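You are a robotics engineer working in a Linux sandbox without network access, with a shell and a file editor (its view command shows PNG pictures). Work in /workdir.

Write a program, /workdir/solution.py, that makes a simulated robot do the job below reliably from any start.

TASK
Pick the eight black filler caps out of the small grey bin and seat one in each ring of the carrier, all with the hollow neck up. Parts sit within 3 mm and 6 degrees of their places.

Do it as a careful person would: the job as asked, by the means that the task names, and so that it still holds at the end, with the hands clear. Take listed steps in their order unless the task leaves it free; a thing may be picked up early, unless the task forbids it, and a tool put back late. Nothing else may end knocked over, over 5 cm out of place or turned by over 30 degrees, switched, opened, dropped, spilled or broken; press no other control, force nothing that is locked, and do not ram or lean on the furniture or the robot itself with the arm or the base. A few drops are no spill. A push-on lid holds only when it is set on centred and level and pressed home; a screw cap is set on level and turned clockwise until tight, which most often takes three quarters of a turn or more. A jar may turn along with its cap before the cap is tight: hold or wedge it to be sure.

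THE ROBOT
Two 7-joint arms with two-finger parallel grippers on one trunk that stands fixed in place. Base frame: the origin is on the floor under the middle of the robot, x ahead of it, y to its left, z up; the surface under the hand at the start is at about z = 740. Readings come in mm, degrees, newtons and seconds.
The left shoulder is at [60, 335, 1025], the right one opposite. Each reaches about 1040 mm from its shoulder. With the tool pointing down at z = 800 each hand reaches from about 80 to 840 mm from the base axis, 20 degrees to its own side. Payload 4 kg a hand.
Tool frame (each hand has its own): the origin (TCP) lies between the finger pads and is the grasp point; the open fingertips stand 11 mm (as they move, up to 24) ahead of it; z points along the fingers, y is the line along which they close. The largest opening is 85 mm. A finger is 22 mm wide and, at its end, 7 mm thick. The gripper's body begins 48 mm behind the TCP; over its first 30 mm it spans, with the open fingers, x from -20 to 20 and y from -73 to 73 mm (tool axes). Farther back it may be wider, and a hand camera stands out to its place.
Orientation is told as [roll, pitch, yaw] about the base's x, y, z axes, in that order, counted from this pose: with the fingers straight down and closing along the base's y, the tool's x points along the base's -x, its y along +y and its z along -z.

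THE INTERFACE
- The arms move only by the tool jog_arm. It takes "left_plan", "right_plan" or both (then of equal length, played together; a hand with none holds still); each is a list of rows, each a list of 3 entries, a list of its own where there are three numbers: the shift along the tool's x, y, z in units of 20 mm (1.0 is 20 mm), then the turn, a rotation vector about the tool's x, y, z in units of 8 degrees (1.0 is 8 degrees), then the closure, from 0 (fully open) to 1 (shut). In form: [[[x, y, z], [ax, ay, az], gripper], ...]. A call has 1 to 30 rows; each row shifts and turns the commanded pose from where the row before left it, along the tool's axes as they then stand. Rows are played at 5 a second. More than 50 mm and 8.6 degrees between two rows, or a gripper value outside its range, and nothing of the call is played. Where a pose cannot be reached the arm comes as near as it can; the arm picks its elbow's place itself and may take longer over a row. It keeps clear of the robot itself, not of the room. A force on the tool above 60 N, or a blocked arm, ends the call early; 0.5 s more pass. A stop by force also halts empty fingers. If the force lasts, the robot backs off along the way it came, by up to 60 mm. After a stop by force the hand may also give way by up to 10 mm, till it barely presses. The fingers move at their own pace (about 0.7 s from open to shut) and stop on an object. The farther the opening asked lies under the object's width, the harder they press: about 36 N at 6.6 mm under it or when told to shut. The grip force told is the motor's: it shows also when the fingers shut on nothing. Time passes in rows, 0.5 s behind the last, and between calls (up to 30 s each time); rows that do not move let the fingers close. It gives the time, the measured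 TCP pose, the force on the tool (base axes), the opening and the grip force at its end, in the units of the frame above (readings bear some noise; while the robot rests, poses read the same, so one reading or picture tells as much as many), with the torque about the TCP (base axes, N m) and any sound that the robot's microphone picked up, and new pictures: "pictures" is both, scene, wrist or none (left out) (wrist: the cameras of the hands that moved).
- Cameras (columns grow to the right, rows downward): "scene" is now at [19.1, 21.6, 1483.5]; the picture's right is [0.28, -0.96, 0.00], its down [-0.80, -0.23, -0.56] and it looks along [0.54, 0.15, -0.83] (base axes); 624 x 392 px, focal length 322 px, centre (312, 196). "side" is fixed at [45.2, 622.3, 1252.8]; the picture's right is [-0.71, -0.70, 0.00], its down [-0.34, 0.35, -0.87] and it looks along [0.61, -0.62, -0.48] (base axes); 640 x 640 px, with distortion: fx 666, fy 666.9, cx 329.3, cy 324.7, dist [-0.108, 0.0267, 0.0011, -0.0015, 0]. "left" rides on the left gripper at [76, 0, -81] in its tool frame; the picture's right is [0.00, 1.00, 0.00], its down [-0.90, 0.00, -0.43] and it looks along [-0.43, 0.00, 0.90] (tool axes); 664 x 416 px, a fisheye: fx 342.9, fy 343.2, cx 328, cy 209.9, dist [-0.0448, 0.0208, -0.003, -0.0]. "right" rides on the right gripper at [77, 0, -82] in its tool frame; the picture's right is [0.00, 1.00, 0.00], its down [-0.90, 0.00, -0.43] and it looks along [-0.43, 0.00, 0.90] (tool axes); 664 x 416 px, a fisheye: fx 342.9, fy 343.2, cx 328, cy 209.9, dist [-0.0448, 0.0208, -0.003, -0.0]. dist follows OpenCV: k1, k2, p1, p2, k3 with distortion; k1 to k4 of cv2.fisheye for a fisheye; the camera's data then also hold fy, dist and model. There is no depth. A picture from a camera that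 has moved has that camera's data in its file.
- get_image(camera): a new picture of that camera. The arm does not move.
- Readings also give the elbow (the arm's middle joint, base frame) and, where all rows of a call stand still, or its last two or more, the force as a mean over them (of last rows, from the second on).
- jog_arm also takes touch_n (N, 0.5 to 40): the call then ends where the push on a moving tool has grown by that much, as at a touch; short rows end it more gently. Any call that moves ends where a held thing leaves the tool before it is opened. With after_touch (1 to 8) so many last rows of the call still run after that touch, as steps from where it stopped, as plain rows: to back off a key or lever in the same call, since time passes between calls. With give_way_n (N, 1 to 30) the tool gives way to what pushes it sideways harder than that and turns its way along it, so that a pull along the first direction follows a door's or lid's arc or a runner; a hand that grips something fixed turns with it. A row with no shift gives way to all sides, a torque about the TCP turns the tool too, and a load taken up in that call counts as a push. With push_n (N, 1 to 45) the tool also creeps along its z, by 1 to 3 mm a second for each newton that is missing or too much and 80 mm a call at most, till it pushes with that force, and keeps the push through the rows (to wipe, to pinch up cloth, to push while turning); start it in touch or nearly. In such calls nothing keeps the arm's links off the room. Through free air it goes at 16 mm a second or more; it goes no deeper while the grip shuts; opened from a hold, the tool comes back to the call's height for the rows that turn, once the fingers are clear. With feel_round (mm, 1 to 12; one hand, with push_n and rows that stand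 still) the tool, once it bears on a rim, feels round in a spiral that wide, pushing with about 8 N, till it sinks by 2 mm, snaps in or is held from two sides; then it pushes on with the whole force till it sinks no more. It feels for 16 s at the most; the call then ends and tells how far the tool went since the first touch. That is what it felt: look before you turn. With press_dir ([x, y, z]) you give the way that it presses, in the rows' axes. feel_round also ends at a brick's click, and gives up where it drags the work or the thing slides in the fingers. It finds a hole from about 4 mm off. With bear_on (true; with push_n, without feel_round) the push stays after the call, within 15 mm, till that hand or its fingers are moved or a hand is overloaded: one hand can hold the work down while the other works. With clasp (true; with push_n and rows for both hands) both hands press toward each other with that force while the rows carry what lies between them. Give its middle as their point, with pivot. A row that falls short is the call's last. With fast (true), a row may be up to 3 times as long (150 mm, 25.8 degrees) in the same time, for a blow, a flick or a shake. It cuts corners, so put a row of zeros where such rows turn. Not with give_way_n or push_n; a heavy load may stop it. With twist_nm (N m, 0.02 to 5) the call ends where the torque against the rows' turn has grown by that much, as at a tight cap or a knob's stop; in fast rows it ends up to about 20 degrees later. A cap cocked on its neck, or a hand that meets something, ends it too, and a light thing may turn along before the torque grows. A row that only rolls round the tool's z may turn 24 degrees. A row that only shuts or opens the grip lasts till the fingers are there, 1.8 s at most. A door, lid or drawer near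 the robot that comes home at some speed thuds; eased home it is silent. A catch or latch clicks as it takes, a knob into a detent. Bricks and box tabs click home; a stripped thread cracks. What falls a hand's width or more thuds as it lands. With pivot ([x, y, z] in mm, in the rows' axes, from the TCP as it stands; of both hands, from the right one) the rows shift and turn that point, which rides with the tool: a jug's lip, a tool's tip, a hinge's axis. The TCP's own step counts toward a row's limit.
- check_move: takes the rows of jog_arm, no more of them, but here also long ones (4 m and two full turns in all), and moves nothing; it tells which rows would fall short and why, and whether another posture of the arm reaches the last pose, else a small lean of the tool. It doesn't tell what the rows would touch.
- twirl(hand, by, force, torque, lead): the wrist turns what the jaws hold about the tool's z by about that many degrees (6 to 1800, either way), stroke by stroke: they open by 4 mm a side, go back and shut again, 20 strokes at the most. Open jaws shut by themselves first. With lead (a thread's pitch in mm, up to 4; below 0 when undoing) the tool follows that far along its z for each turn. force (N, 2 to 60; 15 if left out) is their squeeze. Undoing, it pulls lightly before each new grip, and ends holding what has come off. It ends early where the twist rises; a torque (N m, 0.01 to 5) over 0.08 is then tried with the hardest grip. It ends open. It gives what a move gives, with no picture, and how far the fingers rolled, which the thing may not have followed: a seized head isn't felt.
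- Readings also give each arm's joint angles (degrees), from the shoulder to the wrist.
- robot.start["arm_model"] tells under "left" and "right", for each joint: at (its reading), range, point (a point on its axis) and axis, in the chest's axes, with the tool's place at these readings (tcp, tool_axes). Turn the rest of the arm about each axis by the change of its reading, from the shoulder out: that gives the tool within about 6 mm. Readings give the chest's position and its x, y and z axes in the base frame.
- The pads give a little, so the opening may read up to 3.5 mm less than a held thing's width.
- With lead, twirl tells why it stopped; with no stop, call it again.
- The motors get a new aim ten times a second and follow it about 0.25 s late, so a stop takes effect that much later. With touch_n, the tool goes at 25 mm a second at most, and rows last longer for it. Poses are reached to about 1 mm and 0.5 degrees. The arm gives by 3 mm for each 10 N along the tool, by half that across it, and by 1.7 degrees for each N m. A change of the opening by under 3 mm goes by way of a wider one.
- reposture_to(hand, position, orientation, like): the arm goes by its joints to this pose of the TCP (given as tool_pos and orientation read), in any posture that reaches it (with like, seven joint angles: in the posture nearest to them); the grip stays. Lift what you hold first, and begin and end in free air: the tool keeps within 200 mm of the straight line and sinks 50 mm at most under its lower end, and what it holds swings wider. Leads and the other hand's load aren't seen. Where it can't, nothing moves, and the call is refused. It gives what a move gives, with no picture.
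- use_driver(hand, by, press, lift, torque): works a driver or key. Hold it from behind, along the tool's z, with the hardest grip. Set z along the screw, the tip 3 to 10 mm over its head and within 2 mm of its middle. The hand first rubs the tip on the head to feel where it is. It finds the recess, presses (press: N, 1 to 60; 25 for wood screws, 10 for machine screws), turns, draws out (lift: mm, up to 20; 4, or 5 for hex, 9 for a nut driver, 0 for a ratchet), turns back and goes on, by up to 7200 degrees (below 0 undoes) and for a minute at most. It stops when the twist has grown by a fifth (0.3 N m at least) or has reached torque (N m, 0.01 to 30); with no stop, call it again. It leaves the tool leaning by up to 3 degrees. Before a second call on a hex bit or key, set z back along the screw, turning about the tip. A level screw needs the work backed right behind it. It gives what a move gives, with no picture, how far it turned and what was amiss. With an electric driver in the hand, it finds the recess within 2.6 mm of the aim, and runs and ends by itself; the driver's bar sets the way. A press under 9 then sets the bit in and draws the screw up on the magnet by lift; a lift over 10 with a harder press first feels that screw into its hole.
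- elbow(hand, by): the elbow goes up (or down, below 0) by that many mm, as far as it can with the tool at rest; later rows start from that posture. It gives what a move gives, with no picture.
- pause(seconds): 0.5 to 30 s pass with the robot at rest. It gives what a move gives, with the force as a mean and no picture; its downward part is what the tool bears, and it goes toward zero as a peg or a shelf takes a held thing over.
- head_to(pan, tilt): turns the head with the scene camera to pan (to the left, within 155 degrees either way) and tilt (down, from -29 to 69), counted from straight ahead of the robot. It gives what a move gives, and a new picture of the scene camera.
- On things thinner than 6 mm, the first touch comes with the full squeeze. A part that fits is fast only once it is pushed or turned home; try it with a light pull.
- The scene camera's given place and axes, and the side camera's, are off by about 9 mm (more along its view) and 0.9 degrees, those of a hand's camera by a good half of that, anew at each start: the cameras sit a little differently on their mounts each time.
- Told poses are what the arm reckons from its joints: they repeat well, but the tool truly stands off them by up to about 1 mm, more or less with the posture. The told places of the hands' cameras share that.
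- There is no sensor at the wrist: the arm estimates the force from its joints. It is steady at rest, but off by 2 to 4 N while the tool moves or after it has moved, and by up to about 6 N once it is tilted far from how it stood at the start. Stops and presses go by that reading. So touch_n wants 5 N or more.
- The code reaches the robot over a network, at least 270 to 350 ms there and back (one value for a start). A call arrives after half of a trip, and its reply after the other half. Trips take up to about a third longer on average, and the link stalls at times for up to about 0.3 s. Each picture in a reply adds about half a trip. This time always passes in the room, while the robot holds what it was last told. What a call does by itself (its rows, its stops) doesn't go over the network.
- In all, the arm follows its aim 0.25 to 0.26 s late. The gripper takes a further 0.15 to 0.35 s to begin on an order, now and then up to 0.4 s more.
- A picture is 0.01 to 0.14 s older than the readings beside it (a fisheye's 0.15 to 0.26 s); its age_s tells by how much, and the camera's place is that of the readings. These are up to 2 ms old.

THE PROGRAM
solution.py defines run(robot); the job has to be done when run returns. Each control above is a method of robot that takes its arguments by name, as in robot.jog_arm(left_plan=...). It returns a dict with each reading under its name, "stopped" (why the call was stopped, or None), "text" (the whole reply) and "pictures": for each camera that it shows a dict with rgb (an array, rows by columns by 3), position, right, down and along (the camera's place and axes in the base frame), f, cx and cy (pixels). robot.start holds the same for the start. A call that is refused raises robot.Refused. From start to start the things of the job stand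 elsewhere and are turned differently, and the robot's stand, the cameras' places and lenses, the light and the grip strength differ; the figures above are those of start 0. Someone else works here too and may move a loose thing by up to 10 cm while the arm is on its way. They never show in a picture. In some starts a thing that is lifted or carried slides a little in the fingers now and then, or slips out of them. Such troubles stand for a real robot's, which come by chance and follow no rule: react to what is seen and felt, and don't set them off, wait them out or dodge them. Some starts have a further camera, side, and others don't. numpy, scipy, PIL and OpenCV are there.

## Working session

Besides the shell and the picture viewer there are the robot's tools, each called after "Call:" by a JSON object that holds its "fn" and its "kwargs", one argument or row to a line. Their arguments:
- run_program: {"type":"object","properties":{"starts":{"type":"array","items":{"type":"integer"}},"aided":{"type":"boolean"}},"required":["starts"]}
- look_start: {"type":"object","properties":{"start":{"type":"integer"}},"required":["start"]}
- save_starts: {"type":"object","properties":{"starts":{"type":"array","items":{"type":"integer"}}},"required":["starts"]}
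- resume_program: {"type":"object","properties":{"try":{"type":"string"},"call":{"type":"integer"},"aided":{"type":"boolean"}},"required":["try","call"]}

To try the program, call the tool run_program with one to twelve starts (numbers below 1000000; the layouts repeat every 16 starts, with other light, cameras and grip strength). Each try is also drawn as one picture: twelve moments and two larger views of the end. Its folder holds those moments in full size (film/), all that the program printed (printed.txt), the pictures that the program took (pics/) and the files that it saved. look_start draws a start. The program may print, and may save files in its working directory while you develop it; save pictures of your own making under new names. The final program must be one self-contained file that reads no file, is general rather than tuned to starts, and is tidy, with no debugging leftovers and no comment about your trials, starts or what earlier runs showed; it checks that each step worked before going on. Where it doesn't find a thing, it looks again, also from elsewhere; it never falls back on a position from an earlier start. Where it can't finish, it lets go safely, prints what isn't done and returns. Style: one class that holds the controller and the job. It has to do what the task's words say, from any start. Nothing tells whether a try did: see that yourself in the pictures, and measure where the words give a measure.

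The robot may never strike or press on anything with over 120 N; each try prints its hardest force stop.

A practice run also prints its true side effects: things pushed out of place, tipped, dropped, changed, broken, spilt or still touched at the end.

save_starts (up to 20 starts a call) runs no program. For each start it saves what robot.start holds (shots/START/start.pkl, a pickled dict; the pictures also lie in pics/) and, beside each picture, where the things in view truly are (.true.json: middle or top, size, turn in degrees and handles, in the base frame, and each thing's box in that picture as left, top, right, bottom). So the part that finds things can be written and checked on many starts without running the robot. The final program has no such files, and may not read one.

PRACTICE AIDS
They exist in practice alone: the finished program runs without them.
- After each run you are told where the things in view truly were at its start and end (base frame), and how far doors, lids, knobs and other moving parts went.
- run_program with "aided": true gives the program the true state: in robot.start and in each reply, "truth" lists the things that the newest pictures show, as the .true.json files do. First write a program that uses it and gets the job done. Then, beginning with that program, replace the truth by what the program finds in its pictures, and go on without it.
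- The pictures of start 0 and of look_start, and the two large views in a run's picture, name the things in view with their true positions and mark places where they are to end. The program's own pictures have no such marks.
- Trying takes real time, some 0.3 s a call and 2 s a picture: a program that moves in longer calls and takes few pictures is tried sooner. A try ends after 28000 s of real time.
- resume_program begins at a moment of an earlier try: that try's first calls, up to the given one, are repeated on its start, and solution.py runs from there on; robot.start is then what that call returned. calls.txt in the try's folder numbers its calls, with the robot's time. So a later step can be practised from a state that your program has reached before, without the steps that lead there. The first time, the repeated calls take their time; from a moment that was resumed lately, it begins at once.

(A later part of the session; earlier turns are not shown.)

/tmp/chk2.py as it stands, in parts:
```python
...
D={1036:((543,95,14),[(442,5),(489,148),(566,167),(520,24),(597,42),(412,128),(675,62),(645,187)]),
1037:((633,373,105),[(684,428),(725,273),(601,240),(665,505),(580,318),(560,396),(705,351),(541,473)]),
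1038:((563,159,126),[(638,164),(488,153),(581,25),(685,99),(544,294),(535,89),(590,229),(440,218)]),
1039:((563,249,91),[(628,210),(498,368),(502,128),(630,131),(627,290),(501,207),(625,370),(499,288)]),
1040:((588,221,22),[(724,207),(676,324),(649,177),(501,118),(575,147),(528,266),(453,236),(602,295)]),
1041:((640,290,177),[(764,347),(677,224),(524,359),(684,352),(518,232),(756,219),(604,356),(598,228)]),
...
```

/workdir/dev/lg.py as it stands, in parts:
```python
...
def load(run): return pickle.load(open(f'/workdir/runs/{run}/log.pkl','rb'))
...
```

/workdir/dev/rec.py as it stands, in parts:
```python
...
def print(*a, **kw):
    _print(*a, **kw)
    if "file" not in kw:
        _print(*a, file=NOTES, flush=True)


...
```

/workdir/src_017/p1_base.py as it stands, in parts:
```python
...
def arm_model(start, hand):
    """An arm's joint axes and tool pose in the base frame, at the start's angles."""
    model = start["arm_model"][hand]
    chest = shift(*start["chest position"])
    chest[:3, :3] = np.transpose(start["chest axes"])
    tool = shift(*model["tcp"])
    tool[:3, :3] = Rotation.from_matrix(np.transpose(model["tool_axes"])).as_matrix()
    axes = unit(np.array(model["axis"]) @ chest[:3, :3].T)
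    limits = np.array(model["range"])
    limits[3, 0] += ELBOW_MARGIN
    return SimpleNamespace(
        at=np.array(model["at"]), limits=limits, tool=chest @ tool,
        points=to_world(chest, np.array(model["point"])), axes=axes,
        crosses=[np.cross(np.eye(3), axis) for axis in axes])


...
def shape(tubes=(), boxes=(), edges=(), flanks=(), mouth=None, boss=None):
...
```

```bash
cd /workdir; python3 - <<'E'
import glob,cv2,numpy as np
ims=[]
for s in range(1036,1048):
    f=sorted(glob.glob(f'runs/038_start{s}/film/*.png'))[-1]
    im=cv2.imread(f); 
    im=cv2.resize(im,(600,int(im.shape[0]*600/im.shape[1])))
    cv2.putText(im,str(s),(5,25),0,0.8,(0,0,255),2); ims.append(im)
h=max(i.shape[0] for i in ims); ims=[cv2.copyMakeBorder(i,0,h-i.shape[0],0,0,0) for i in ims]
cv2.imwrite('v/ends038.png',np.vstack([np.hstack(ims[i:i+3]) for i in range(0,12,3)]))
print(h)
E
```

```text
375
```

View /workdir/v/ends038.png

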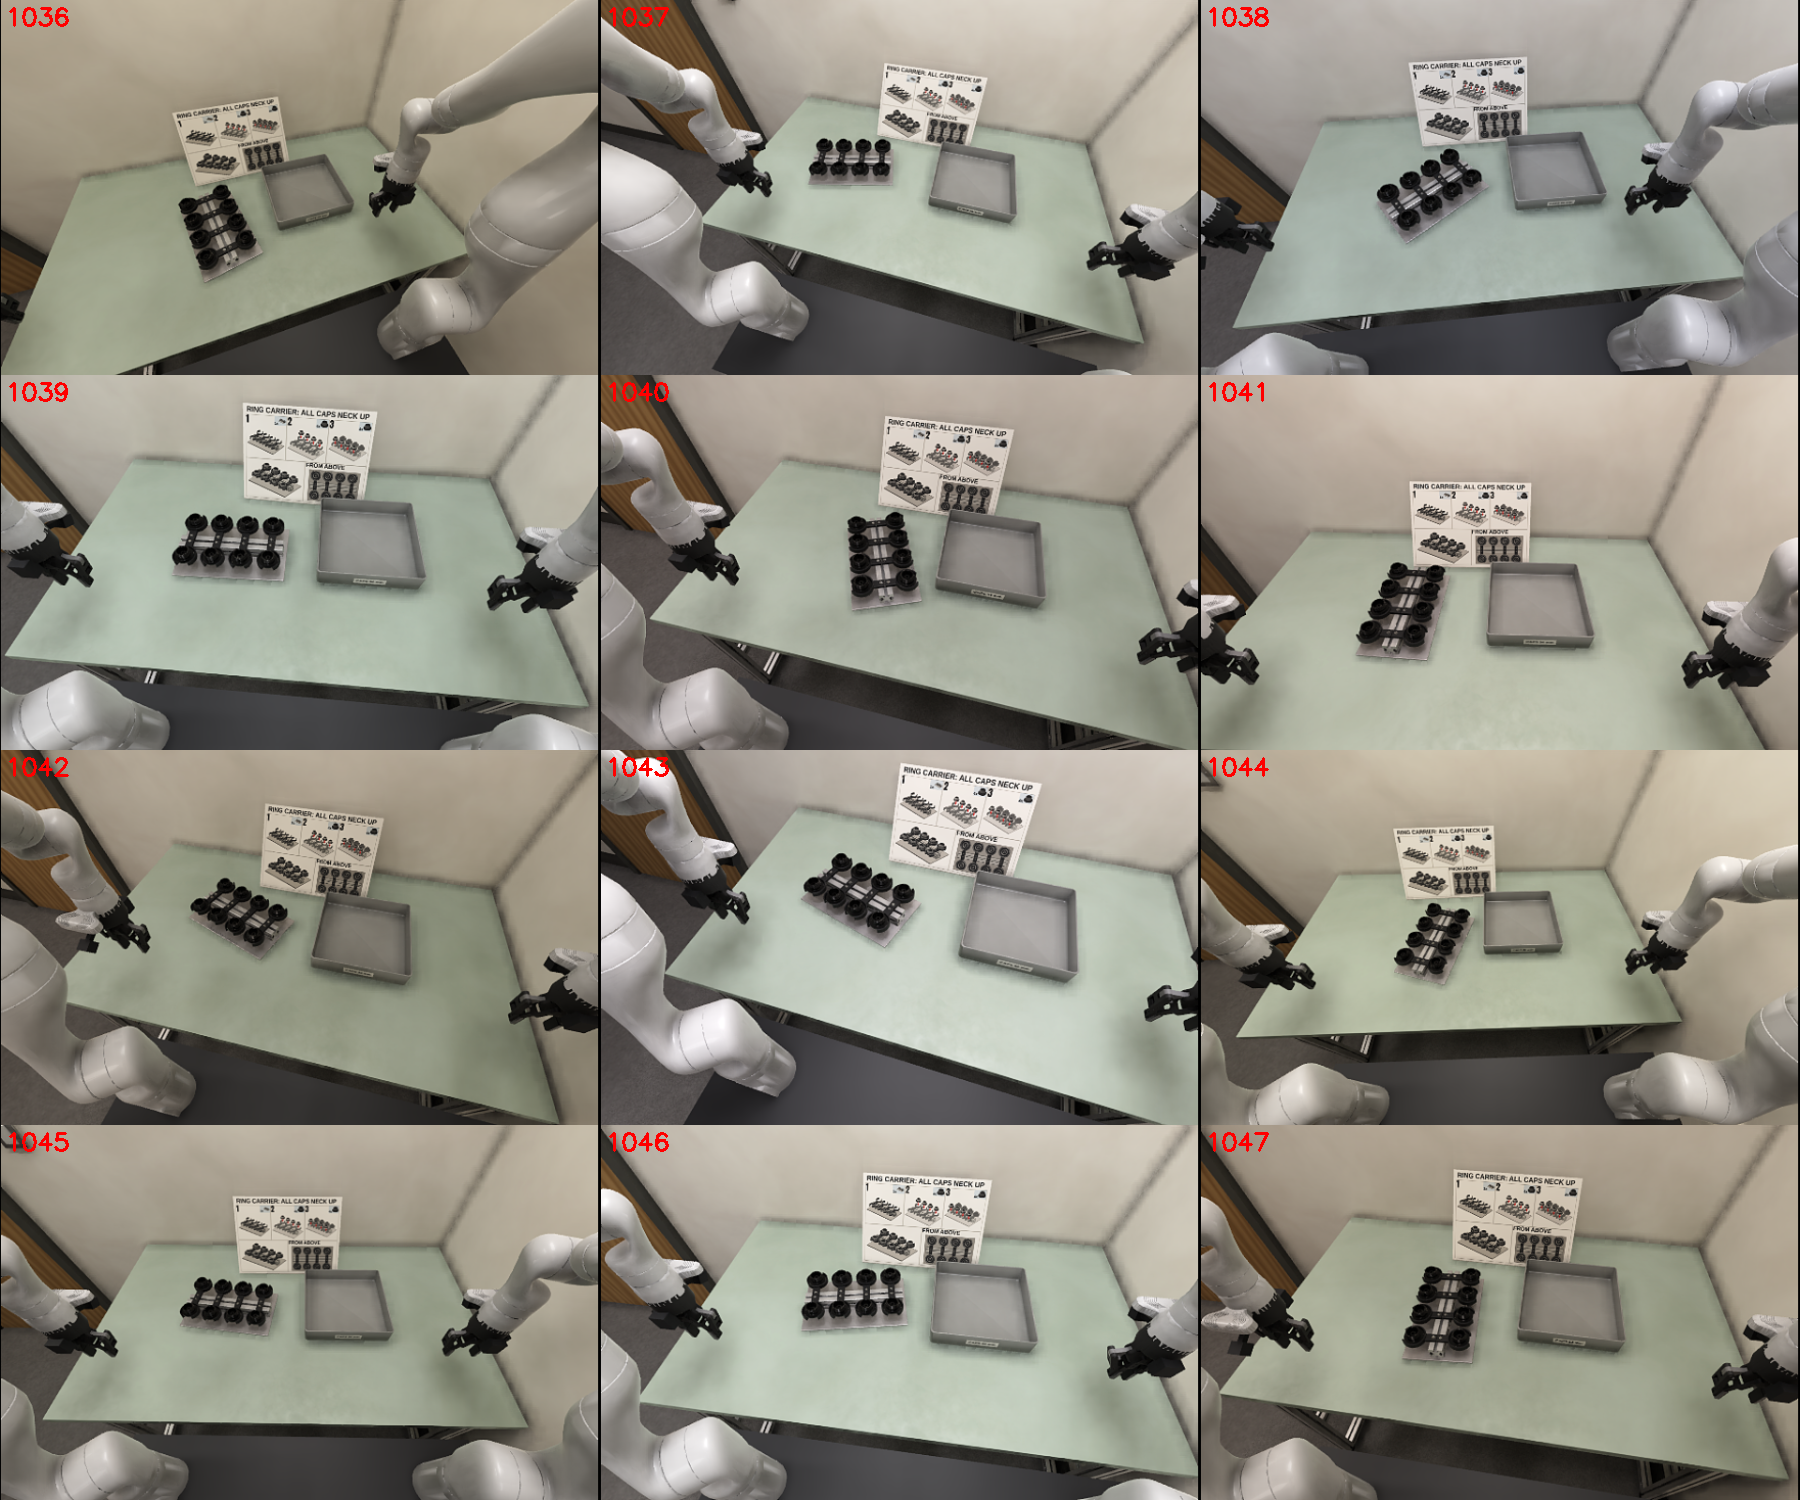

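View /workdir/runs/038_start1039/film.png

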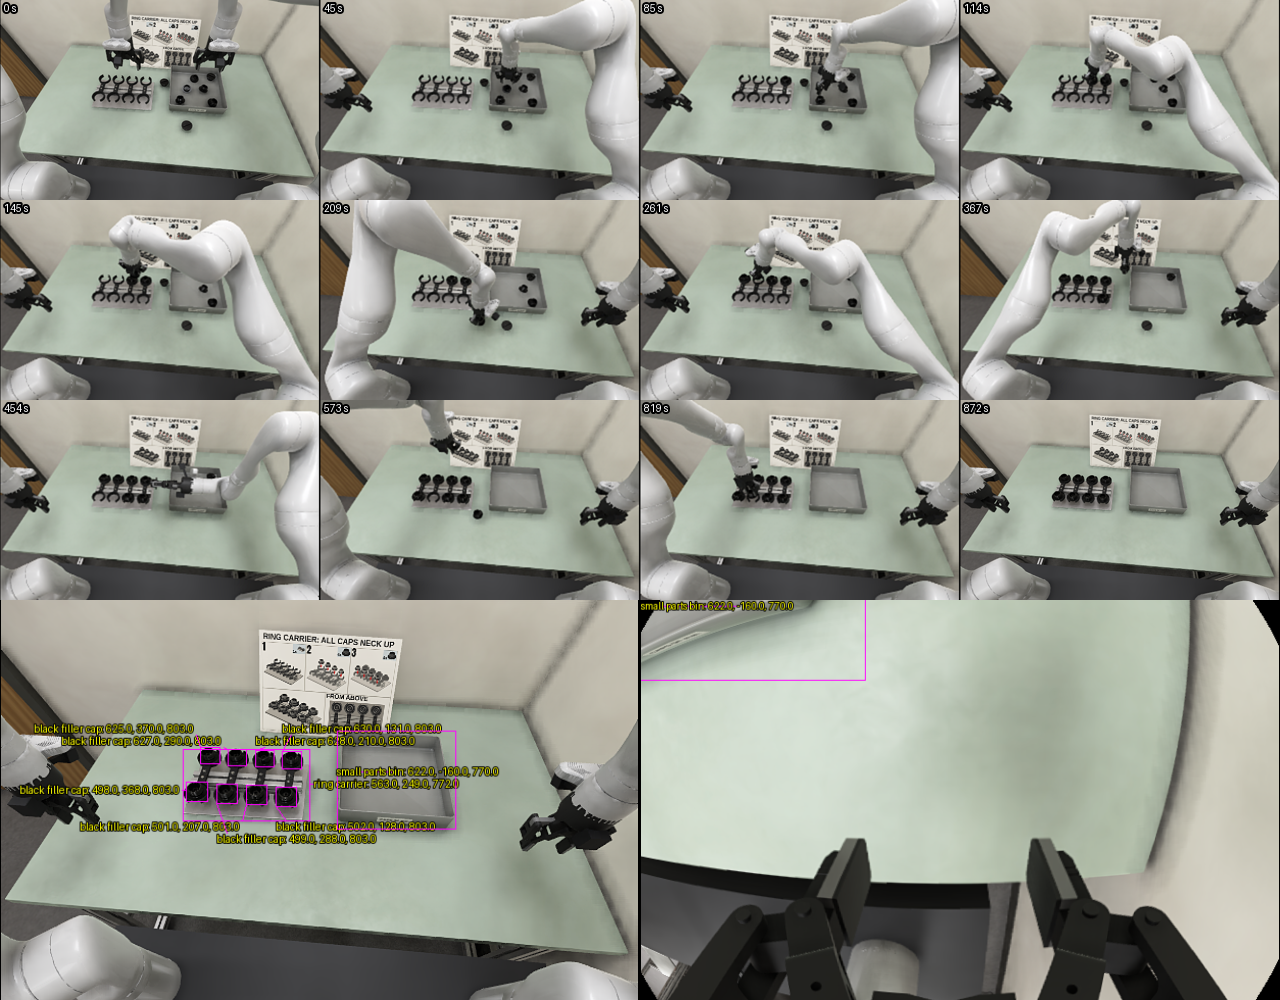

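```bash
cd /workdir; ls runs/038_start1039/pics | tail -8; python3 - <<'E'
import glob,cv2,json,numpy as np
from scipy.spatial.transform import Rotation
exec(open('/tmp/chk2.py').read().split('R=np')[0])
ims=[]
for s in range(1036,1048):
    (x,y,a),C=D[s]
    fs=sorted(glob.glob(f'runs/038_start{s}/pics/*_left.png'))
    f=fs[-1]; im=cv2.imread(f); j=json.load(open(f[:-4]+'.json'))
    R=np.array([j['right'],j['down'],j['along']]); P=(np.c_[np.array(C),np.full(8,810)]-j['position'])@R.T
    r=np.hypot(P[:,0],P[:,1]); th=np.arctan2(r,P[:,2]); px=P[:,:2]/r[:,None]*th[:,None]*j['f']+(j['cx'],j['cy'])
    c=(px.min(0)+px.max(0))/2; h=int(max(px.max(0)-px.min(0))/2+38)
    pad=cv2.copyMakeBorder(im,300,300,300,300,0); cx,cy=(c+300).astype(int)
    crop=cv2.resize(pad[cy-h:cy+h,cx-h:cx+h],(480,480),interpolation=cv2.INTER_CUBIC)
    crop=(255*(crop/255.)**0.55).astype(np.uint8)
    cv2.putText(crop,str(s),(5,25),0,0.8,(0,0,255),2); ims.append(crop)
cv2.imwrite('v/close038.png',np.vstack([np.hstack(ims[i:i+4]) for i in range(0,12,4)]))
E
```

```text
388_left.json
388_left.png
392_left.json
392_left.png
396_left.json
396_left.png
401_left.json
401_left.png
```

View /workdir/v/close038.png

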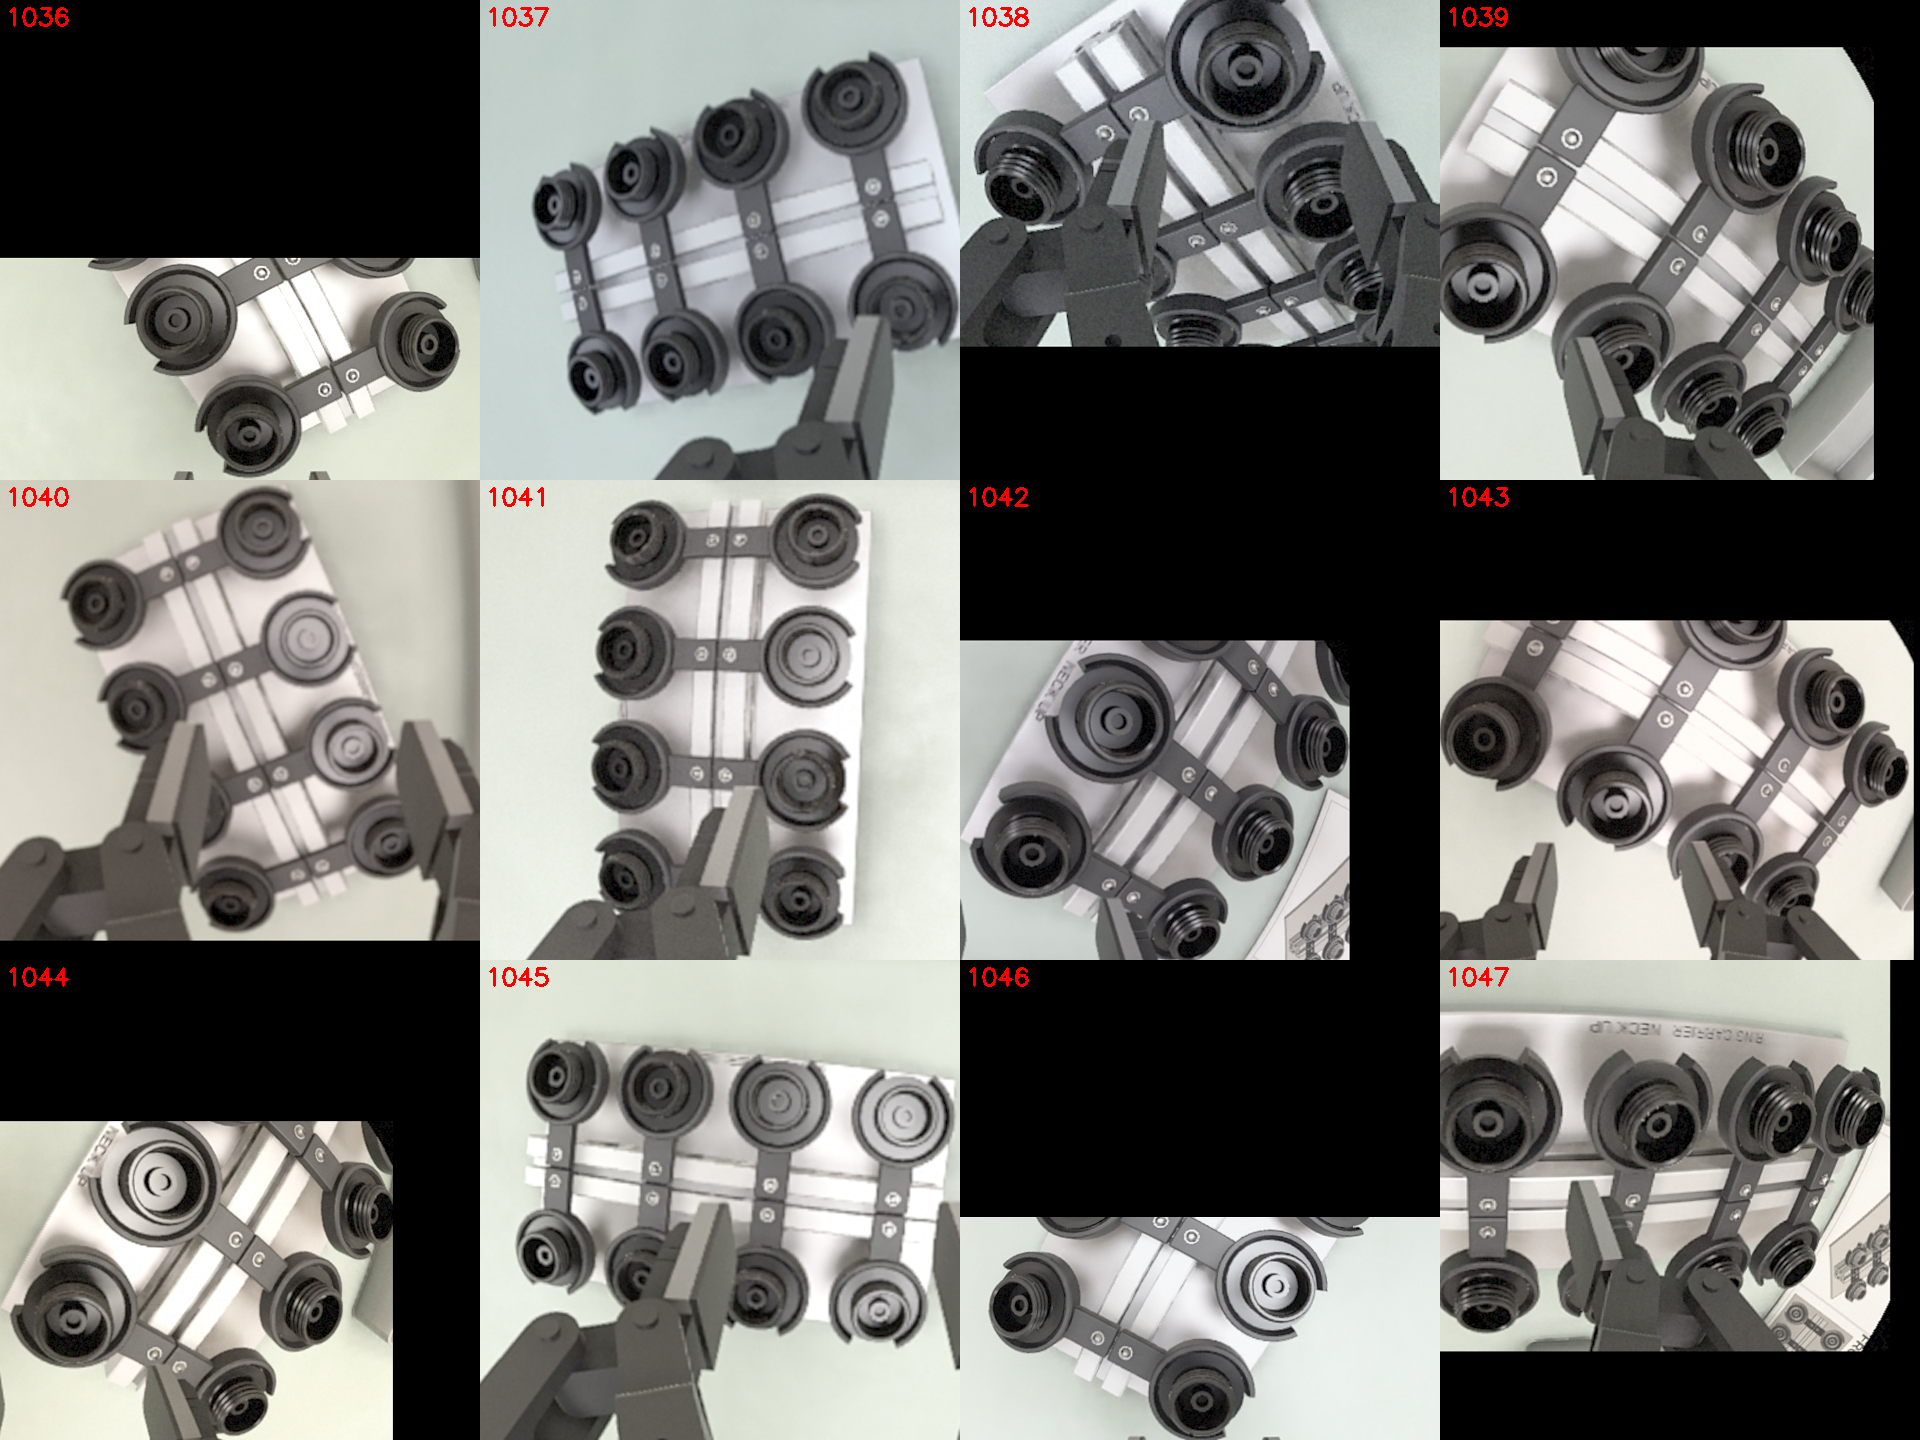

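Call:
{"fn": "run_program", "kwargs": {
  "starts": [1010,1025],
  "aided": false
}}

```text
start 1010: the program ran to its end; ended at 3083 s after 769 calls; force stops 0; side effects: rc cap6 is still touched; picture: runs/039_start1010/film.png
truly, at the start (base frame, mm): ring carrier middle [612.0, 371.0, 772.0], turned -111.0 degrees; black filler cap middle [538.0, 28.0, 762.0], turned -70.0 degrees; black filler cap middle [842.0, -144.0, 757.0], turned -149.0 degrees; black filler cap middle [534.0, -150.0, 762.0], turned 160.0 degrees; black filler cap middle [621.0, -9.0, 762.0], turned 70.0 degrees; black filler cap middle [629.0, -107.0, 762.0], turned -140.0 degrees; black filler cap middle [710.0, 29.0, 762.0], turned -20.0 degrees; black filler cap middle [706.0, -58.0, 762.0], turned 115.0 degrees; black filler cap middle [481.0, -257.0, 757.0], turned 126.0 degrees; small parts bin middle [622.0, -60.0, 770.0], turned -90.0 degrees
truly, at the end (base frame, mm): ring carrier middle [612.0, 371.0, 772.0], turned -111.0 degrees; black filler cap middle [686.0, 385.0, 803.0], turned -27.0 degrees; black filler cap middle [566.0, 430.0, 803.0], turned -125.0 degrees; black filler cap middle [630.0, 235.0, 803.0], turned -65.0 degrees; black filler cap middle [715.0, 460.0, 803.0], turned 160.0 degrees; black filler cap middle [510.0, 281.0, 803.0], turned -104.0 degrees; black filler cap middle [179.0, 31.0, 754.0], turned 0.0 degrees; black filler cap middle [658.0, 311.0, 803.0], turned 131.0 degrees; black filler cap middle [594.0, 505.0, 803.0], turned 107.0 degrees
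Looking again: a cap slipped out of the right hand.
Looking again: no loose cap is found within reach.
Looking again: no loose cap is found within reach.
Looking again: no loose cap is found within reach.
Looking again: no loose cap is found within reach.
Looking again: no loose cap is found within reach.
Looking again: no loose cap is found within reach.
Looking again: no loose cap is found within reach.
Looking again: no loose cap is found within reach.
Looking again: no loose cap is found within reach.
Looking again: no loose cap is found within reach.
Looking again: no loose cap is found within reach.
Looking again: no loose cap is found within reach.
Not done: 1 rings are not seen to hold a cap.

start 1025: the program ran to its end; ended at 531 s after 250 calls; force stops 0; side effects: none; picture: runs/039_start1025/film.png
truly, at the start (base frame, mm): ring carrier middle [640.0, 290.0, 772.0], turned 177.0 degrees; black filler cap middle [588.0, -22.0, 762.0], turned -70.0 degrees; black filler cap middle [486.0, 123.0, 757.0], turned -96.0 degrees; black filler cap middle [584.0, -200.0, 762.0], turned 160.0 degrees; black filler cap middle [671.0, -60.0, 762.0], turned 70.0 degrees; black filler cap middle [678.0, -158.0, 762.0], turned -140.0 degrees; black filler cap middle [773.0, 116.0, 757.0], turned -37.0 degrees; black filler cap middle [756.0, -108.0, 762.0], turned 115.0 degrees; black filler cap middle [769.0, -307.0, 757.0], turned -67.0 degrees; small parts bin middle [672.0, -110.0, 770.0], turned -90.0 degrees
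truly, at the end (base frame, mm): ring carrier middle [640.0, 290.0, 772.0], turned 177.0 degrees; black filler cap middle [763.0, 348.0, 803.0], turned -16.0 degrees; black filler cap middle [677.0, 224.0, 803.0], turned -77.0 degrees; black filler cap middle [524.0, 359.0, 803.0], turned -65.0 degrees; black filler cap middle [683.0, 352.0, 803.0], turned 73.0 degrees; black filler cap middle [518.0, 233.0, 803.0], turned -77.0 degrees; black filler cap middle [598.0, 229.0, 803.0], turned 86.0 degrees; black filler cap middle [603.0, 356.0, 803.0], turned 122.0 degrees; black filler cap middle [757.0, 220.0, 803.0], turned -121.0 degrees
Done: all caps were seen to sit in their rings.
```

```bash
cd /workdir; cmp solution.py runs/039_start1010/solution.py && echo same; ls runs/039_start1010/film; wc -l runs/039_start1010/calls.txt; grep -n -i -m5 'thud\|left the\|slip' runs/039_start1010/calls.txt | cut -c1-250; sed -n 1,5p runs/039_start1010/calls.txt | cut -c1-200
```

```text
same
00_0s.png
01_64s.png
02_152s.png
03_241s.png
04_371s.png
05_764s.png
06_953s.png
07_1344s.png
08_1664s.png
09_2115s.png
10_2925s.png
11_3083s.png
769 runs/039_start1010/calls.txt
1 7.2 s reposture_to
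2 8.6 s pause
3 9.0 s get_image
4 18.6 s reposture_to
5 20.0 s pause
```

View /workdir/runs/039_start1010/film.png

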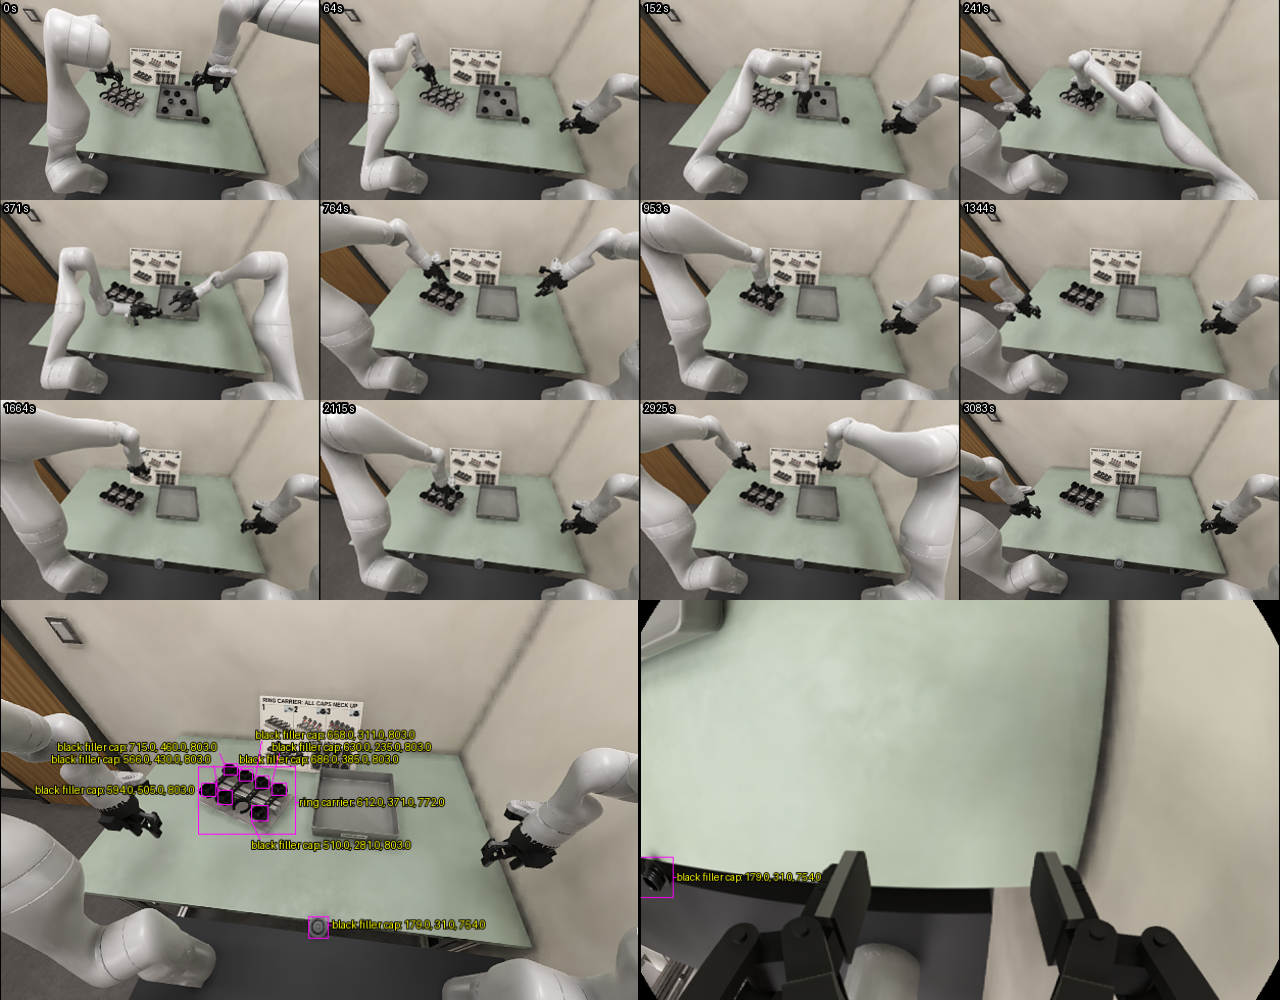

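```bash
cd /workdir; cat dev/drops.py; echo ------; cat dev/lg.py; echo ------; cat dev/calls.py; echo -----; cat dev/rec.py | head -60; grep -l slipped runs/*/printed.txt | wc -l; grep -c slipped runs/*/printed.txt | grep -v ':0' | tr '\n' ' '
```

```text
exec(open('/workdir/dev/lg.py').read())
import re
for run in sys.argv[1:]:
    L=load(run); notes=open(f'runs/{run}/notes.txt').read()
    im=[n for n,e in enumerate(L) if e[0]=='get_image' and not isinstance(e[2],str)]
    car=[t for n in im for t in L[n][2]['truth'] if 'carrier' in t['name']][0]; C=shift(*car['centre'][:2],740)@turn(z=car['yaw'])
    b=[t for n in im for t in L[n][2]['truth'] if 'bin' in t['name']][0]
    ds=[(int(m[1]),m[2]) for m in re.finditer(r'#(\d+)\] DROP at (.*)',notes)]
    for n,txt in ds:
        before=[t for k in im if k<=n for t in truth_caps(L,k)]; new={}
        for k in [k for k in im if k>n][:2]:
            for t in truth_caps(L,k):
                l=to_local(C,np.array(t['centre'],float))
                if min(np.linalg.norm(np.array(t['centre'])-u['centre']) for u in before)>5:
                    r=np.linalg.norm(RINGS-l[:2],axis=1); r2=np.linalg.norm(RINGS-l[1::-1],axis=1)
                    where='bin' if np.abs(np.array(t['centre'][:2])-b['centre'][:2]).max()<150 else 'carrier %s ring dist %.0f/%.0f'%(l,r.min(),r2.min()) if np.abs(l[:2]).max()<175 else 'table'
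                    new[tuple(np.round(np.array(t['centre'])/5))]=f"{t['centre']} t{t['tilt']} {where}"
        print(run[4:],n,txt,'->',' | '.join(new.values()))
------
import sys,time,pickle,glob,numpy as np,cv2
sys.path.insert(0,'/workdir/dev')
np.set_printoptions(precision=1,suppress=True,linewidth=190)
exec(''.join(open('/workdir/src/'+f).read() for f in ('p1_base.py','p2_see.py','p3_do.py')))
def unpack(r):
    r=dict(r); r['pictures']={k:dict(p,rgb=cv2.imdecode(np.frombuffer(p['rgb'],np.uint8),1)) for k,p in r['pictures'].items()}; return r
def load(run): return pickle.load(open(f'/workdir/runs/{run}/log.pkl','rb'))
def readings(L,n):
    while isinstance(L[n][2],str) or 'left_tool_pos' not in L[n][2]: n-=1
    return L[n][2]
def true_cap(t):
    c=np.array(t['centre'],float)
    return shift(*c)@turn(z=t['yaw'])@turn(t['tilt']-180)
import show
from viz import tile
class Stop(BaseException): pass
class Replay:
    """Gives the recorded replies in order, whatever is asked; stops after call n."""
    Refused=type('Refused',(Exception,),{})
    def __init__(s,L,n): s.L,s.i,s.n=L,0,n; s.start=unpack(L[0][2])
    def __getattr__(s,name):
        def call(**kw):
            if s.i>=s.n or s.i+1>=len(s.L) or s.L[s.i+1][0]!=name: raise Stop(f'{s.i} {name}')
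            s.i+=1; r=s.L[s.i][2]
            if isinstance(r,str): raise s.Refused(r)
            return unpack(r)
        return call
def surveyed(run):
    """A job calibrated on the first two pictures of a run."""
    L=load(run); J=CapSeater(SimpleNamespace(start=unpack(L[0][2])))
    J.views=[J.view_of(h,J.robot.start['pictures'][h]) for h in HANDS]
    for n in [n for n,e in enumerate(L) if e[0]=='get_image'][:2]: J.views.append(view_at(J,L,n))
    J.take_stock(); return J,L
def view_at(J,L,n):
    J.now=readings(L,n); h=L[n][1]['camera']
    return J.view_of(h,unpack(L[n][2])['pictures'][h])
def truth_caps(L,n): return [t for t in L[n][2]['truth'] if 'cap' in t['name']]
G=globals()
class U(pickle.Unpickler):
    def persistent_load(s,k): return G[k]
def wrapped(): pass
def snap(run,n):
    d,loc=U(open(f'/tmp/snap_{run}_{n}.pkl','rb')).load(); L=load(run)
    J=CapSeater(SimpleNamespace(start=unpack(L[0][2]))); d.pop("step",0); vars(J).update(d); return J,L,loc
------
exec(open('/workdir/dev/lg.py').read())
np.set_printoptions(precision=0,suppress=True,linewidth=220)
L=load(sys.argv[1])
for n in range(int(sys.argv[2]),int(sys.argv[3])+1):
    name,kw,r=L[n]
    if name in('get_image','pause'): continue
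    h=kw.get('hand') or ('left' if 'left_plan' in kw else 'right')
    if isinstance(r,str): print(n,name,h,'REFUSED',np.array(kw['position'])); continue
    print(n,name[:4],h[0],'rows',len(kw.get(h+'_plan',[])),'t%.1f'%r['t'],r[h+'_tool_pos'],np.array(r[h+'_orientation']),np.array(r[h+'_joint angles']),'w',r[h+'_gripper_width'],'F',r[h+'_force'],(r['stopped'] or '')[:40])
-----


# ---- development only ----
import pickle, time, traceback
np.set_printoptions(precision=1, suppress=True, linewidth=200)


NOTES = open("notes.txt", "w")
_print = print


def print(*a, **kw):
    _print(*a, **kw)
    if "file" not in kw:
        _print(*a, file=NOTES, flush=True)


STRESS = 0


class Recorder:
    def __init__(self, robot):
        self.robot, self.start, self.Refused, self.marks = robot, robot.start, robot.Refused, []
        self.log, self.truth, self.n = [("start", {}, self.pack(robot.start))], robot.start.get("truth"), 0

    def pack(self, reply):
        reply = dict(reply)
        reply["pictures"] = {k: dict(p, rgb=cv2.imencode(".png", np.asarray(p["rgb"]))[1].tobytes())
                             for k, p in (reply.get("pictures") or {}).items() if k in HANDS}
        return reply

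    def __getattr__(self, name):
        def call(**kw):
            self.n += 1
            try:
                reply = getattr(self.robot, name)(**kw)
            except self.Refused as e:
                self.log.append((name, kw, str(e)))
                print(f"   #{self.n} REFUSED {name} {str(e)[:300]}", file=NOTES)
                raise
            self.log.append((name, kw, self.pack(reply)))
            if reply.get("truth") and reply.get("pictures"):
                self.truth = reply["truth"]
            extra = [l for l in reply["text"].split("\n") if not l.startswith(("left_", "right_", "t:", "chest", "head", "left joints", "right joints", "truth")) and name != "get_image"]
            if reply["stopped"] or extra:
                print(f"   #{self.n} {name} {' | '.join(extra)[:90]}", file=NOTES)
            return reply
        return call


class Dev(CapSeater):
    def say(self, *a):
        print(f"[{self.now['t']:.0f}s #{self.robot.n}]", *a, file=NOTES, flush=True)

    def nearest(self, pose, name="black filler cap"):
        ts = [t for t in self.robot.truth or [] if t["name"] == name]
        if not ts:
            return "no truth"
        t = min(ts, key=lambda t: np.linalg.norm(np.array(t["centre"]) - pose[:3, 3]))
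        if name != "black filler cap":
44
runs/009_start18/printed.txt:1 runs/009_start27/printed.txt:1 runs/010_start32/printed.txt:2 runs/010_start33/printed.txt:3 runs/010_start40/printed.txt:4 runs/010_start42/printed.txt:4 runs/010_start43/printed.txt:1 runs/010_start45/printed.txt:1 runs/010_start46/printed.txt:3 runs/010_start47/printed.txt:4 runs/014_start116/printed.txt:3 runs/014_start120/printed.txt:3 runs/014_start123/printed.txt:4 runs/014_start136/printed.txt:4 runs/014_start144/printed.txt:3 runs/014_start149/printed.txt:4 runs/014_start154/printed.txt:4 runs/014_start43/printed.txt:3 runs/023_start123/printed.txt:2 runs/023_start130/printed.txt:2 runs/023_start136/printed.txt:2 runs/023_start141/printed.txt:2 runs/023_start143/printed.txt:3 runs/023_start144/printed.txt:2 runs/023_start149/printed.txt:2 runs/023_start154/printed.txt:2 runs/024_start135/printed.txt:1 runs/024_start139/printed.txt:3 runs/024_start143/printed.txt:3 runs/024_start154/printed.txt:3 runs/026_start214/printed.txt:1 runs/027_start246/printed.txt:1 runs/027_start262/printed.txt:1 runs/028_start230/printed.txt:1 runs/028_start246/printed.txt:1 runs/028_start294/printed.txt:1 runs/029_start1005/printed.txt:1 runs/029_start1010/printed.txt:1 runs/029_start1011/printed.txt:2 runs/035_start1021/printed.txt:3 runs/036_start1035/printed.txt:1 runs/038_start1039/printed.txt:1 runs/038_start1040/printed.txt:1 runs/039_start1010/printed.txt:1 
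```

```bash
cd /workdir; awk '$2>400 && $2<560' runs/039_start1010/calls.txt | awk '{printf "%s:%s:%s  ",$1,$2,substr($4,1,5)}'; echo; ls runs/039_start1010/pics | grep png | tr '\n' ' ' | cut -c1-1500
```

```text
182:406.9:repos  183:408.3:pause  184:408.7:get_i  185:412.1:repos  186:413.5:pause  187:413.9:get_i  188:421.3:repos  189:423.3:repos  190:424.6:jog_a  191:425.9:pause  192:426.3:get_i  193:430.4:repos  194:437.3:repos  195:439.0:jog_a  196:440.4:pause  197:440.8:get_i  198:444.1:jog_a  199:445.4:pause  200:446.0:get_i  201:450.1:jog_a  202:452.1:jog_a  203:454.2:jog_a  204:455.6:jog_a  205:459.1:repos  206:462.9:repos  207:467.9:repos  208:469.3:pause  209:469.7:get_i  210:471.2:pause  211:471.6:get_i  212:475.9:jog_a  213:477.9:jog_a  214:479.4:jog_a  215:481.1:jog_a  216:488.6:repos  217:492.4:repos  218:494.5:repos  219:496.5:repos  220:497.9:pause  221:498.2:get_i  222:501.1:jog_a  223:502.5:pause  224:502.9:get_i  225:506.4:jog_a  226:507.8:jog_a  227:509.3:jog_a  228:510.7:pause  229:511.1:get_i  230:513.7:repos  231:515.1:pause  232:515.5:get_i  233:518.9:repos  234:520.2:pause  235:520.6:get_i  236:530.4:repos  237:531.7:pause  238:532.1:get_i  239:539.0:repos  240:540.4:pause  241:540.7:get_i  242:552.1:repos  243:553.4:pause  244:553.8:get_i  245:558.4:repos  
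000_left.png 000_right.png 000_scene.png 000_side.png 004_left.png 008_right.png 015_left.png 019_left.png 027_left.png 031_left.png 037_left.png 044_right.png 048_right.png 056_right.png 060_right.png 066_right.png 074_left.png 078_left.png 087_left.png 090_left.png 096_left.png 101_left.png 104_left.png 111_left.png 115_left.png 120_left.png 126_right.png 130_right.png 137_right.png 140_right.png 146_right.png 150_right.png 154_right.png 164_left.png 166_right.png 178_left.png 181_left.png 187_left.png 191_left.png 194_left.png 206_left.png 208_right.png 221_left.png 225_right.png 230_left.png 236_right.png 239_right.png 249_left.png 251_right.png 262_left.png 265_left.png 270_left.png 274_left.png 277_right.png 280_left.png 283_right.png 287_left.png 291_right.png 295_left.png 298_right.png 302_left.png 306_right.png 311_left.png 315_right.png 321_left.png 325_left.png 328_left.png 331_right.png 334_left.png 338_right.png 341_left.png 345_right.png 349_left.png 352_right.png 355_left.png 360_right.png 365_left.png 369_right.png 375_left.png 379_left.png 382_left.png 385_right.png 388_left.png 391_right.png 395_left.png 399_right.png 402_left.png 405_right.png 409_left.png 413_right.png 418_left.png 422_right.png 427_left.png 432_left.png 435_left.png 438_right.png 441_left.png 444_right.png 447_left.png 451_right.png 455_left.png 458_right.png 461_left.png 465_right.png 470_left.png 474_right.png 479_left.png 484_left.png 487_left.png 490_right.png 493_left.png 496_right.p
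```

```bash
cd /workdir; python3 - <<'E'
import glob,json
for f in sorted(glob.glob('runs/039_start1010/pics/*.json')):
    n=int(f.split('/')[-1][:3])
    if 150<n<300:
        j=json.load(open(f)); print(f.split('/')[-1][:-5],[round(v) for v in j['position']],end=' | ')
print()
E
awk '$2>330 && $2<410' runs/039_start1010/calls.txt | awk '{printf "%s:%s:%s  ",$1,$2,substr($4,1,5)}'; echo; sed -n 60,200p dev/rec.py; ls runs/*/log.pkl | cut -d/ -f2 | tr '\n' ' '
```

```text
154_right [528, -195, 903] | 164_left [425, 175, 954] | 166_right [535, -94, 955] | 178_left [600, 582, 966] | 181_left [602, 580, 933] | 187_left [602, 580, 964] | 191_left [742, 55, 988] | 194_left [729, 41, 937] | 206_left [337, 156, 901] | 208_right [521, -112, 861] | 221_left [645, 189, 1127] | 225_right [646, -189, 1128] | 230_left [659, 307, 966] | 236_right [736, -110, 918] | 239_right [736, -116, 858] | 249_left [557, 175, 900] | 251_right [481, -47, 1010] | 262_left [641, 442, 966] | 265_left [642, 442, 934] | 270_left [641, 442, 966] | 274_left [645, 189, 1126] | 277_right [646, -190, 1127] | 280_left [532, 225, 1126] | 283_right [533, -226, 1127] | 287_left [724, 88, 1126] | 291_right [726, -89, 1127] | 295_left [673, 387, 1127] | 298_right [674, -387, 1127] | 
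149:330.1:jog_a  150:332.3:jog_a  151:333.7:jog_a  152:335.1:pause  153:335.5:get_i  154:339.5:repos  155:340.8:jog_a  156:342.2:pause  157:342.5:get_i  158:346.1:jog_a  159:347.5:pause  160:347.8:get_i  161:351.6:jog_a  162:353.8:jog_a  163:355.9:jog_a  164:358.0:jog_a  165:361.0:repos  166:363.4:repos  167:367.4:repos  168:371.4:repos  169:372.8:pause  170:373.2:get_i  171:374.8:pause  172:375.1:get_i  173:379.1:jog_a  174:381.2:jog_a  175:382.6:jog_a  176:384.3:jog_a  177:389.0:repos  178:391.9:repos  179:394.4:repos  180:396.0:jog_a  181:399.9:repos  182:406.9:repos  183:408.3:pause  184:408.7:get_i  
        if name != "black filler cap":
            return f"err {(pose[:3, 3] - t['centre'])[:2]}"
        return f"err {pose[:3, 3] - t['centre']} tilt {180 - axis_angle(pose, shift()):.0f}/{t['tilt']}"

    def survey(self):
        super().survey()
        self.say("survey: filled", sorted(map(int, self.filled)), "doubtful", sorted(map(int, self.doubtful)), "table", round(self.table_z, 1), "carrier", self.carrier.pose[:3, 3], "bin", self.bin.pose[:3, 3],
                 "caps", [(*map(int, c.pose[:3, 3]), int(axis_angle(c.pose, shift()))) for c in self.caps])

    def plan_pick(self, caps, hands=HANDS):
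        p = super().plan_pick(caps, hands)
        self.say("plan", *((p.hand, p.grip.width, p.grip.depth, "tilt", p.tilt, "cost", round(p.cost, 1), p.cap.pose[:3, 3]) if p else ("none",)))
        return p

    def look_at(self, hand, cap):
        c = super().look_at(hand, cap)
        self.say("  look_at", *((self.nearest(c.pose), len(c.views), "views; caps", len(self.caps)) if c else ("gone",)))
        return c

    def measure_hold(self, hand, views):
        before = self.held[hand].pose
        self.robot.marks.append((self.robot.n, hand, self.held[hand].grip.width, before, self.mounts[hand], [(i.pose, i.form is CAP) for i in self.things()]))
        ok = super().measure_hold(hand, views)
        after = self.held[hand].pose
        slide = distance(before, after) + axis_angle(before, after) / 4 if ok else 99
        self.say("  hold" if slide < 1.5 else "  HOLD", f"{slide:.1f}", (after - before)[:3, 3], turn_between(before, after)[1].round(1), "traced", [round(float(traced([v], v.held[hand], self.things())), 2) for v in views], self.nearest(self.tool(hand) @ after))
        return ok

    drops, rng = 0, None

    def drop(self, hand, here):
        hold = self.held.pop(hand)
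        self.set_opening(hand, hold.grip.width + 20)
        self.set_opening(hand, 0)
        self.say("DROP at", here[:3, 3], hold.grip.width)
        self.held[hand] = hold
        self.take(self.now)

    def swing(self, hand, angles, pose):
        self.rng = self.rng or np.random.default_rng(int(self.robot.start["pictures"]["left"]["rgb"].sum()))
        near = self.carrier and distance(pose, self.carrier.pose) < 260
        if hand in self.held and self.held[hand].usable and self.drops < STRESS and self.rng.random() < (0.6 if near else 0.1):
            self.drops += 1
            if near:
                super().swing(hand, angles, pose)
                here = shift(*self.rng.normal(0, 13, 2), -self.rng.uniform(0, 30)) @ pose
                self.glide(hand, here)
                return self.drop(hand, here)
            q = np.linspace(self.angles(hand), angles, 21)[self.rng.integers(3, 21)]
            here = forward(self.arms[hand], q[None])[0][0]
            super().swing(hand, q, here)
            return self.drop(hand, here)
        super().swing(hand, angles, pose)

    def grasp(self, hand, grip, tilt):
        try:
            super().grasp(hand, grip, tilt)
        finally:
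            self.say("  grasp", hand, self.opening(hand), "F", self.now[hand + "_force"])

    def release(self, hand):
        self.say("  release", hand, "F", self.now[hand + "_force"], "cap at", (self.tool(hand) @ self.held[hand].pose)[:3, 3], "carrier", self.nearest(self.carrier.pose, "ring carrier"))
        super().release(hand)

    def cap_seated(self, ring, view):
        s = super().cap_seated(ring, view)
        self.say("  ring" if s else "  RING", ring, "seated" if s else "amiss", self.nearest(self.seat_pose(ring)))
        return s

    def inspect(self, ring):
        self.say("INSPECT", ring)
        return super().inspect(ring)

    def identify_on_perch(self, ring, views):
        c = super().identify_on_perch(ring, views)
        self.say("  on_ring", self.nearest(c.pose) if c else None)
        return c

    def draw_out(self, hand, pose, idle):
        self.say("draw_out", hand, "idle", idle, "F", self.now[hand + "_force"], "z", round(pose[2, 3] - self.table_z - SEAT_Z, 1))
        super().draw_out(hand, pose, idle)
        self.say("  out; F", self.robot.log[-2][2][hand + "_force"], self.now[hand + "_force"])

    def turn_over(self, hand):
        self.say("turn_over", hand)
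        super().turn_over(hand)

    def put_down(self, hand):
        self.say("put_down", hand)
        super().put_down(hand)

    def seat(self, hand):
        self.say("seat", hand)
        return super().seat(hand)


def run(robot):
    if not all(hand in (robot.start.get("pictures") or {}) for hand in HANDS):
        row = [[[0, 0, 0], [0, 0, 0], 0.0]] * 6
        reply = robot.jog_arm(left_plan=row, right_plan=row, pictures="none")
        shots = {hand: robot.get_image(camera=hand) for hand in HANDS}
        robot.start.update(reply, pictures={hand: shots[hand]["pictures"][hand] for hand in HANDS},
                           truth=shots["left"].get("truth"))
    rec = Recorder(robot)
    t0 = time.process_time()
    try:
        job = Dev(rec)
        job.work()
        print("end: t", job.now["t"], "calls", rec.n, "cpu", round(time.process_time() - t0), "filled", len(job.filled))
    except Exception:
        print(traceback.format_exc())
    pickle.dump(rec.log, open("log.pkl", "wb"))
    pickle.dump(rec.marks, open("marks.pkl", "wb"))
002_start0 004_start0 005_start0 006_start1 006_start12 006_start13 006_start14 006_start15 006_start19 006_start2 006_start26 006_start5 006_start6 006_start7 006_start9 007_start0 007_start1 007_start6 007_start9 008_start0 008_start1 008_start6 008_start9 009_start16 009_start18 009_start20 009_start21 009_start22 009_start23 009_start24 009_start25 009_start27 009_start28 009_start29 009_start35 010_start32 010_start33 010_start40 010_start42 010_start43 010_start45 010_start46 010_start47 014_start116 014_start120 014_start123 014_start136 014_start144 014_start149 014_start154 014_start43 015_start154 016_start123 017_start149 018_start154 019_start123 020_start149 023_start123 023_start130 023_start136 023_start141 023_start143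 023_start144 023_start149 023_start154 024_start135 024_start139 024_start143 024_start154 025_start200 025_start201 025_start202 025_start203 025_start204 025_start205 025_start206 025_start207 025_start208 025_start209 025_start210 025_start211 026_start212 026_start213 026_start214 026_start215 026_start217 026_start219 026_start221 026_start226 026_start228 026_start229 026_start230 026_start231 027_start214 027_start246 027_start262 027_start278 028_start230 028_start246 028_start278 028_start294 031_start1010 032_start200 032_start203 032_start206 032_start209 033_start200 033_start201 033_start202 033_start203 033_start204 033_start205 033_start206 033_start209 034_start201 034_start202 034_start207 034_start210 
```

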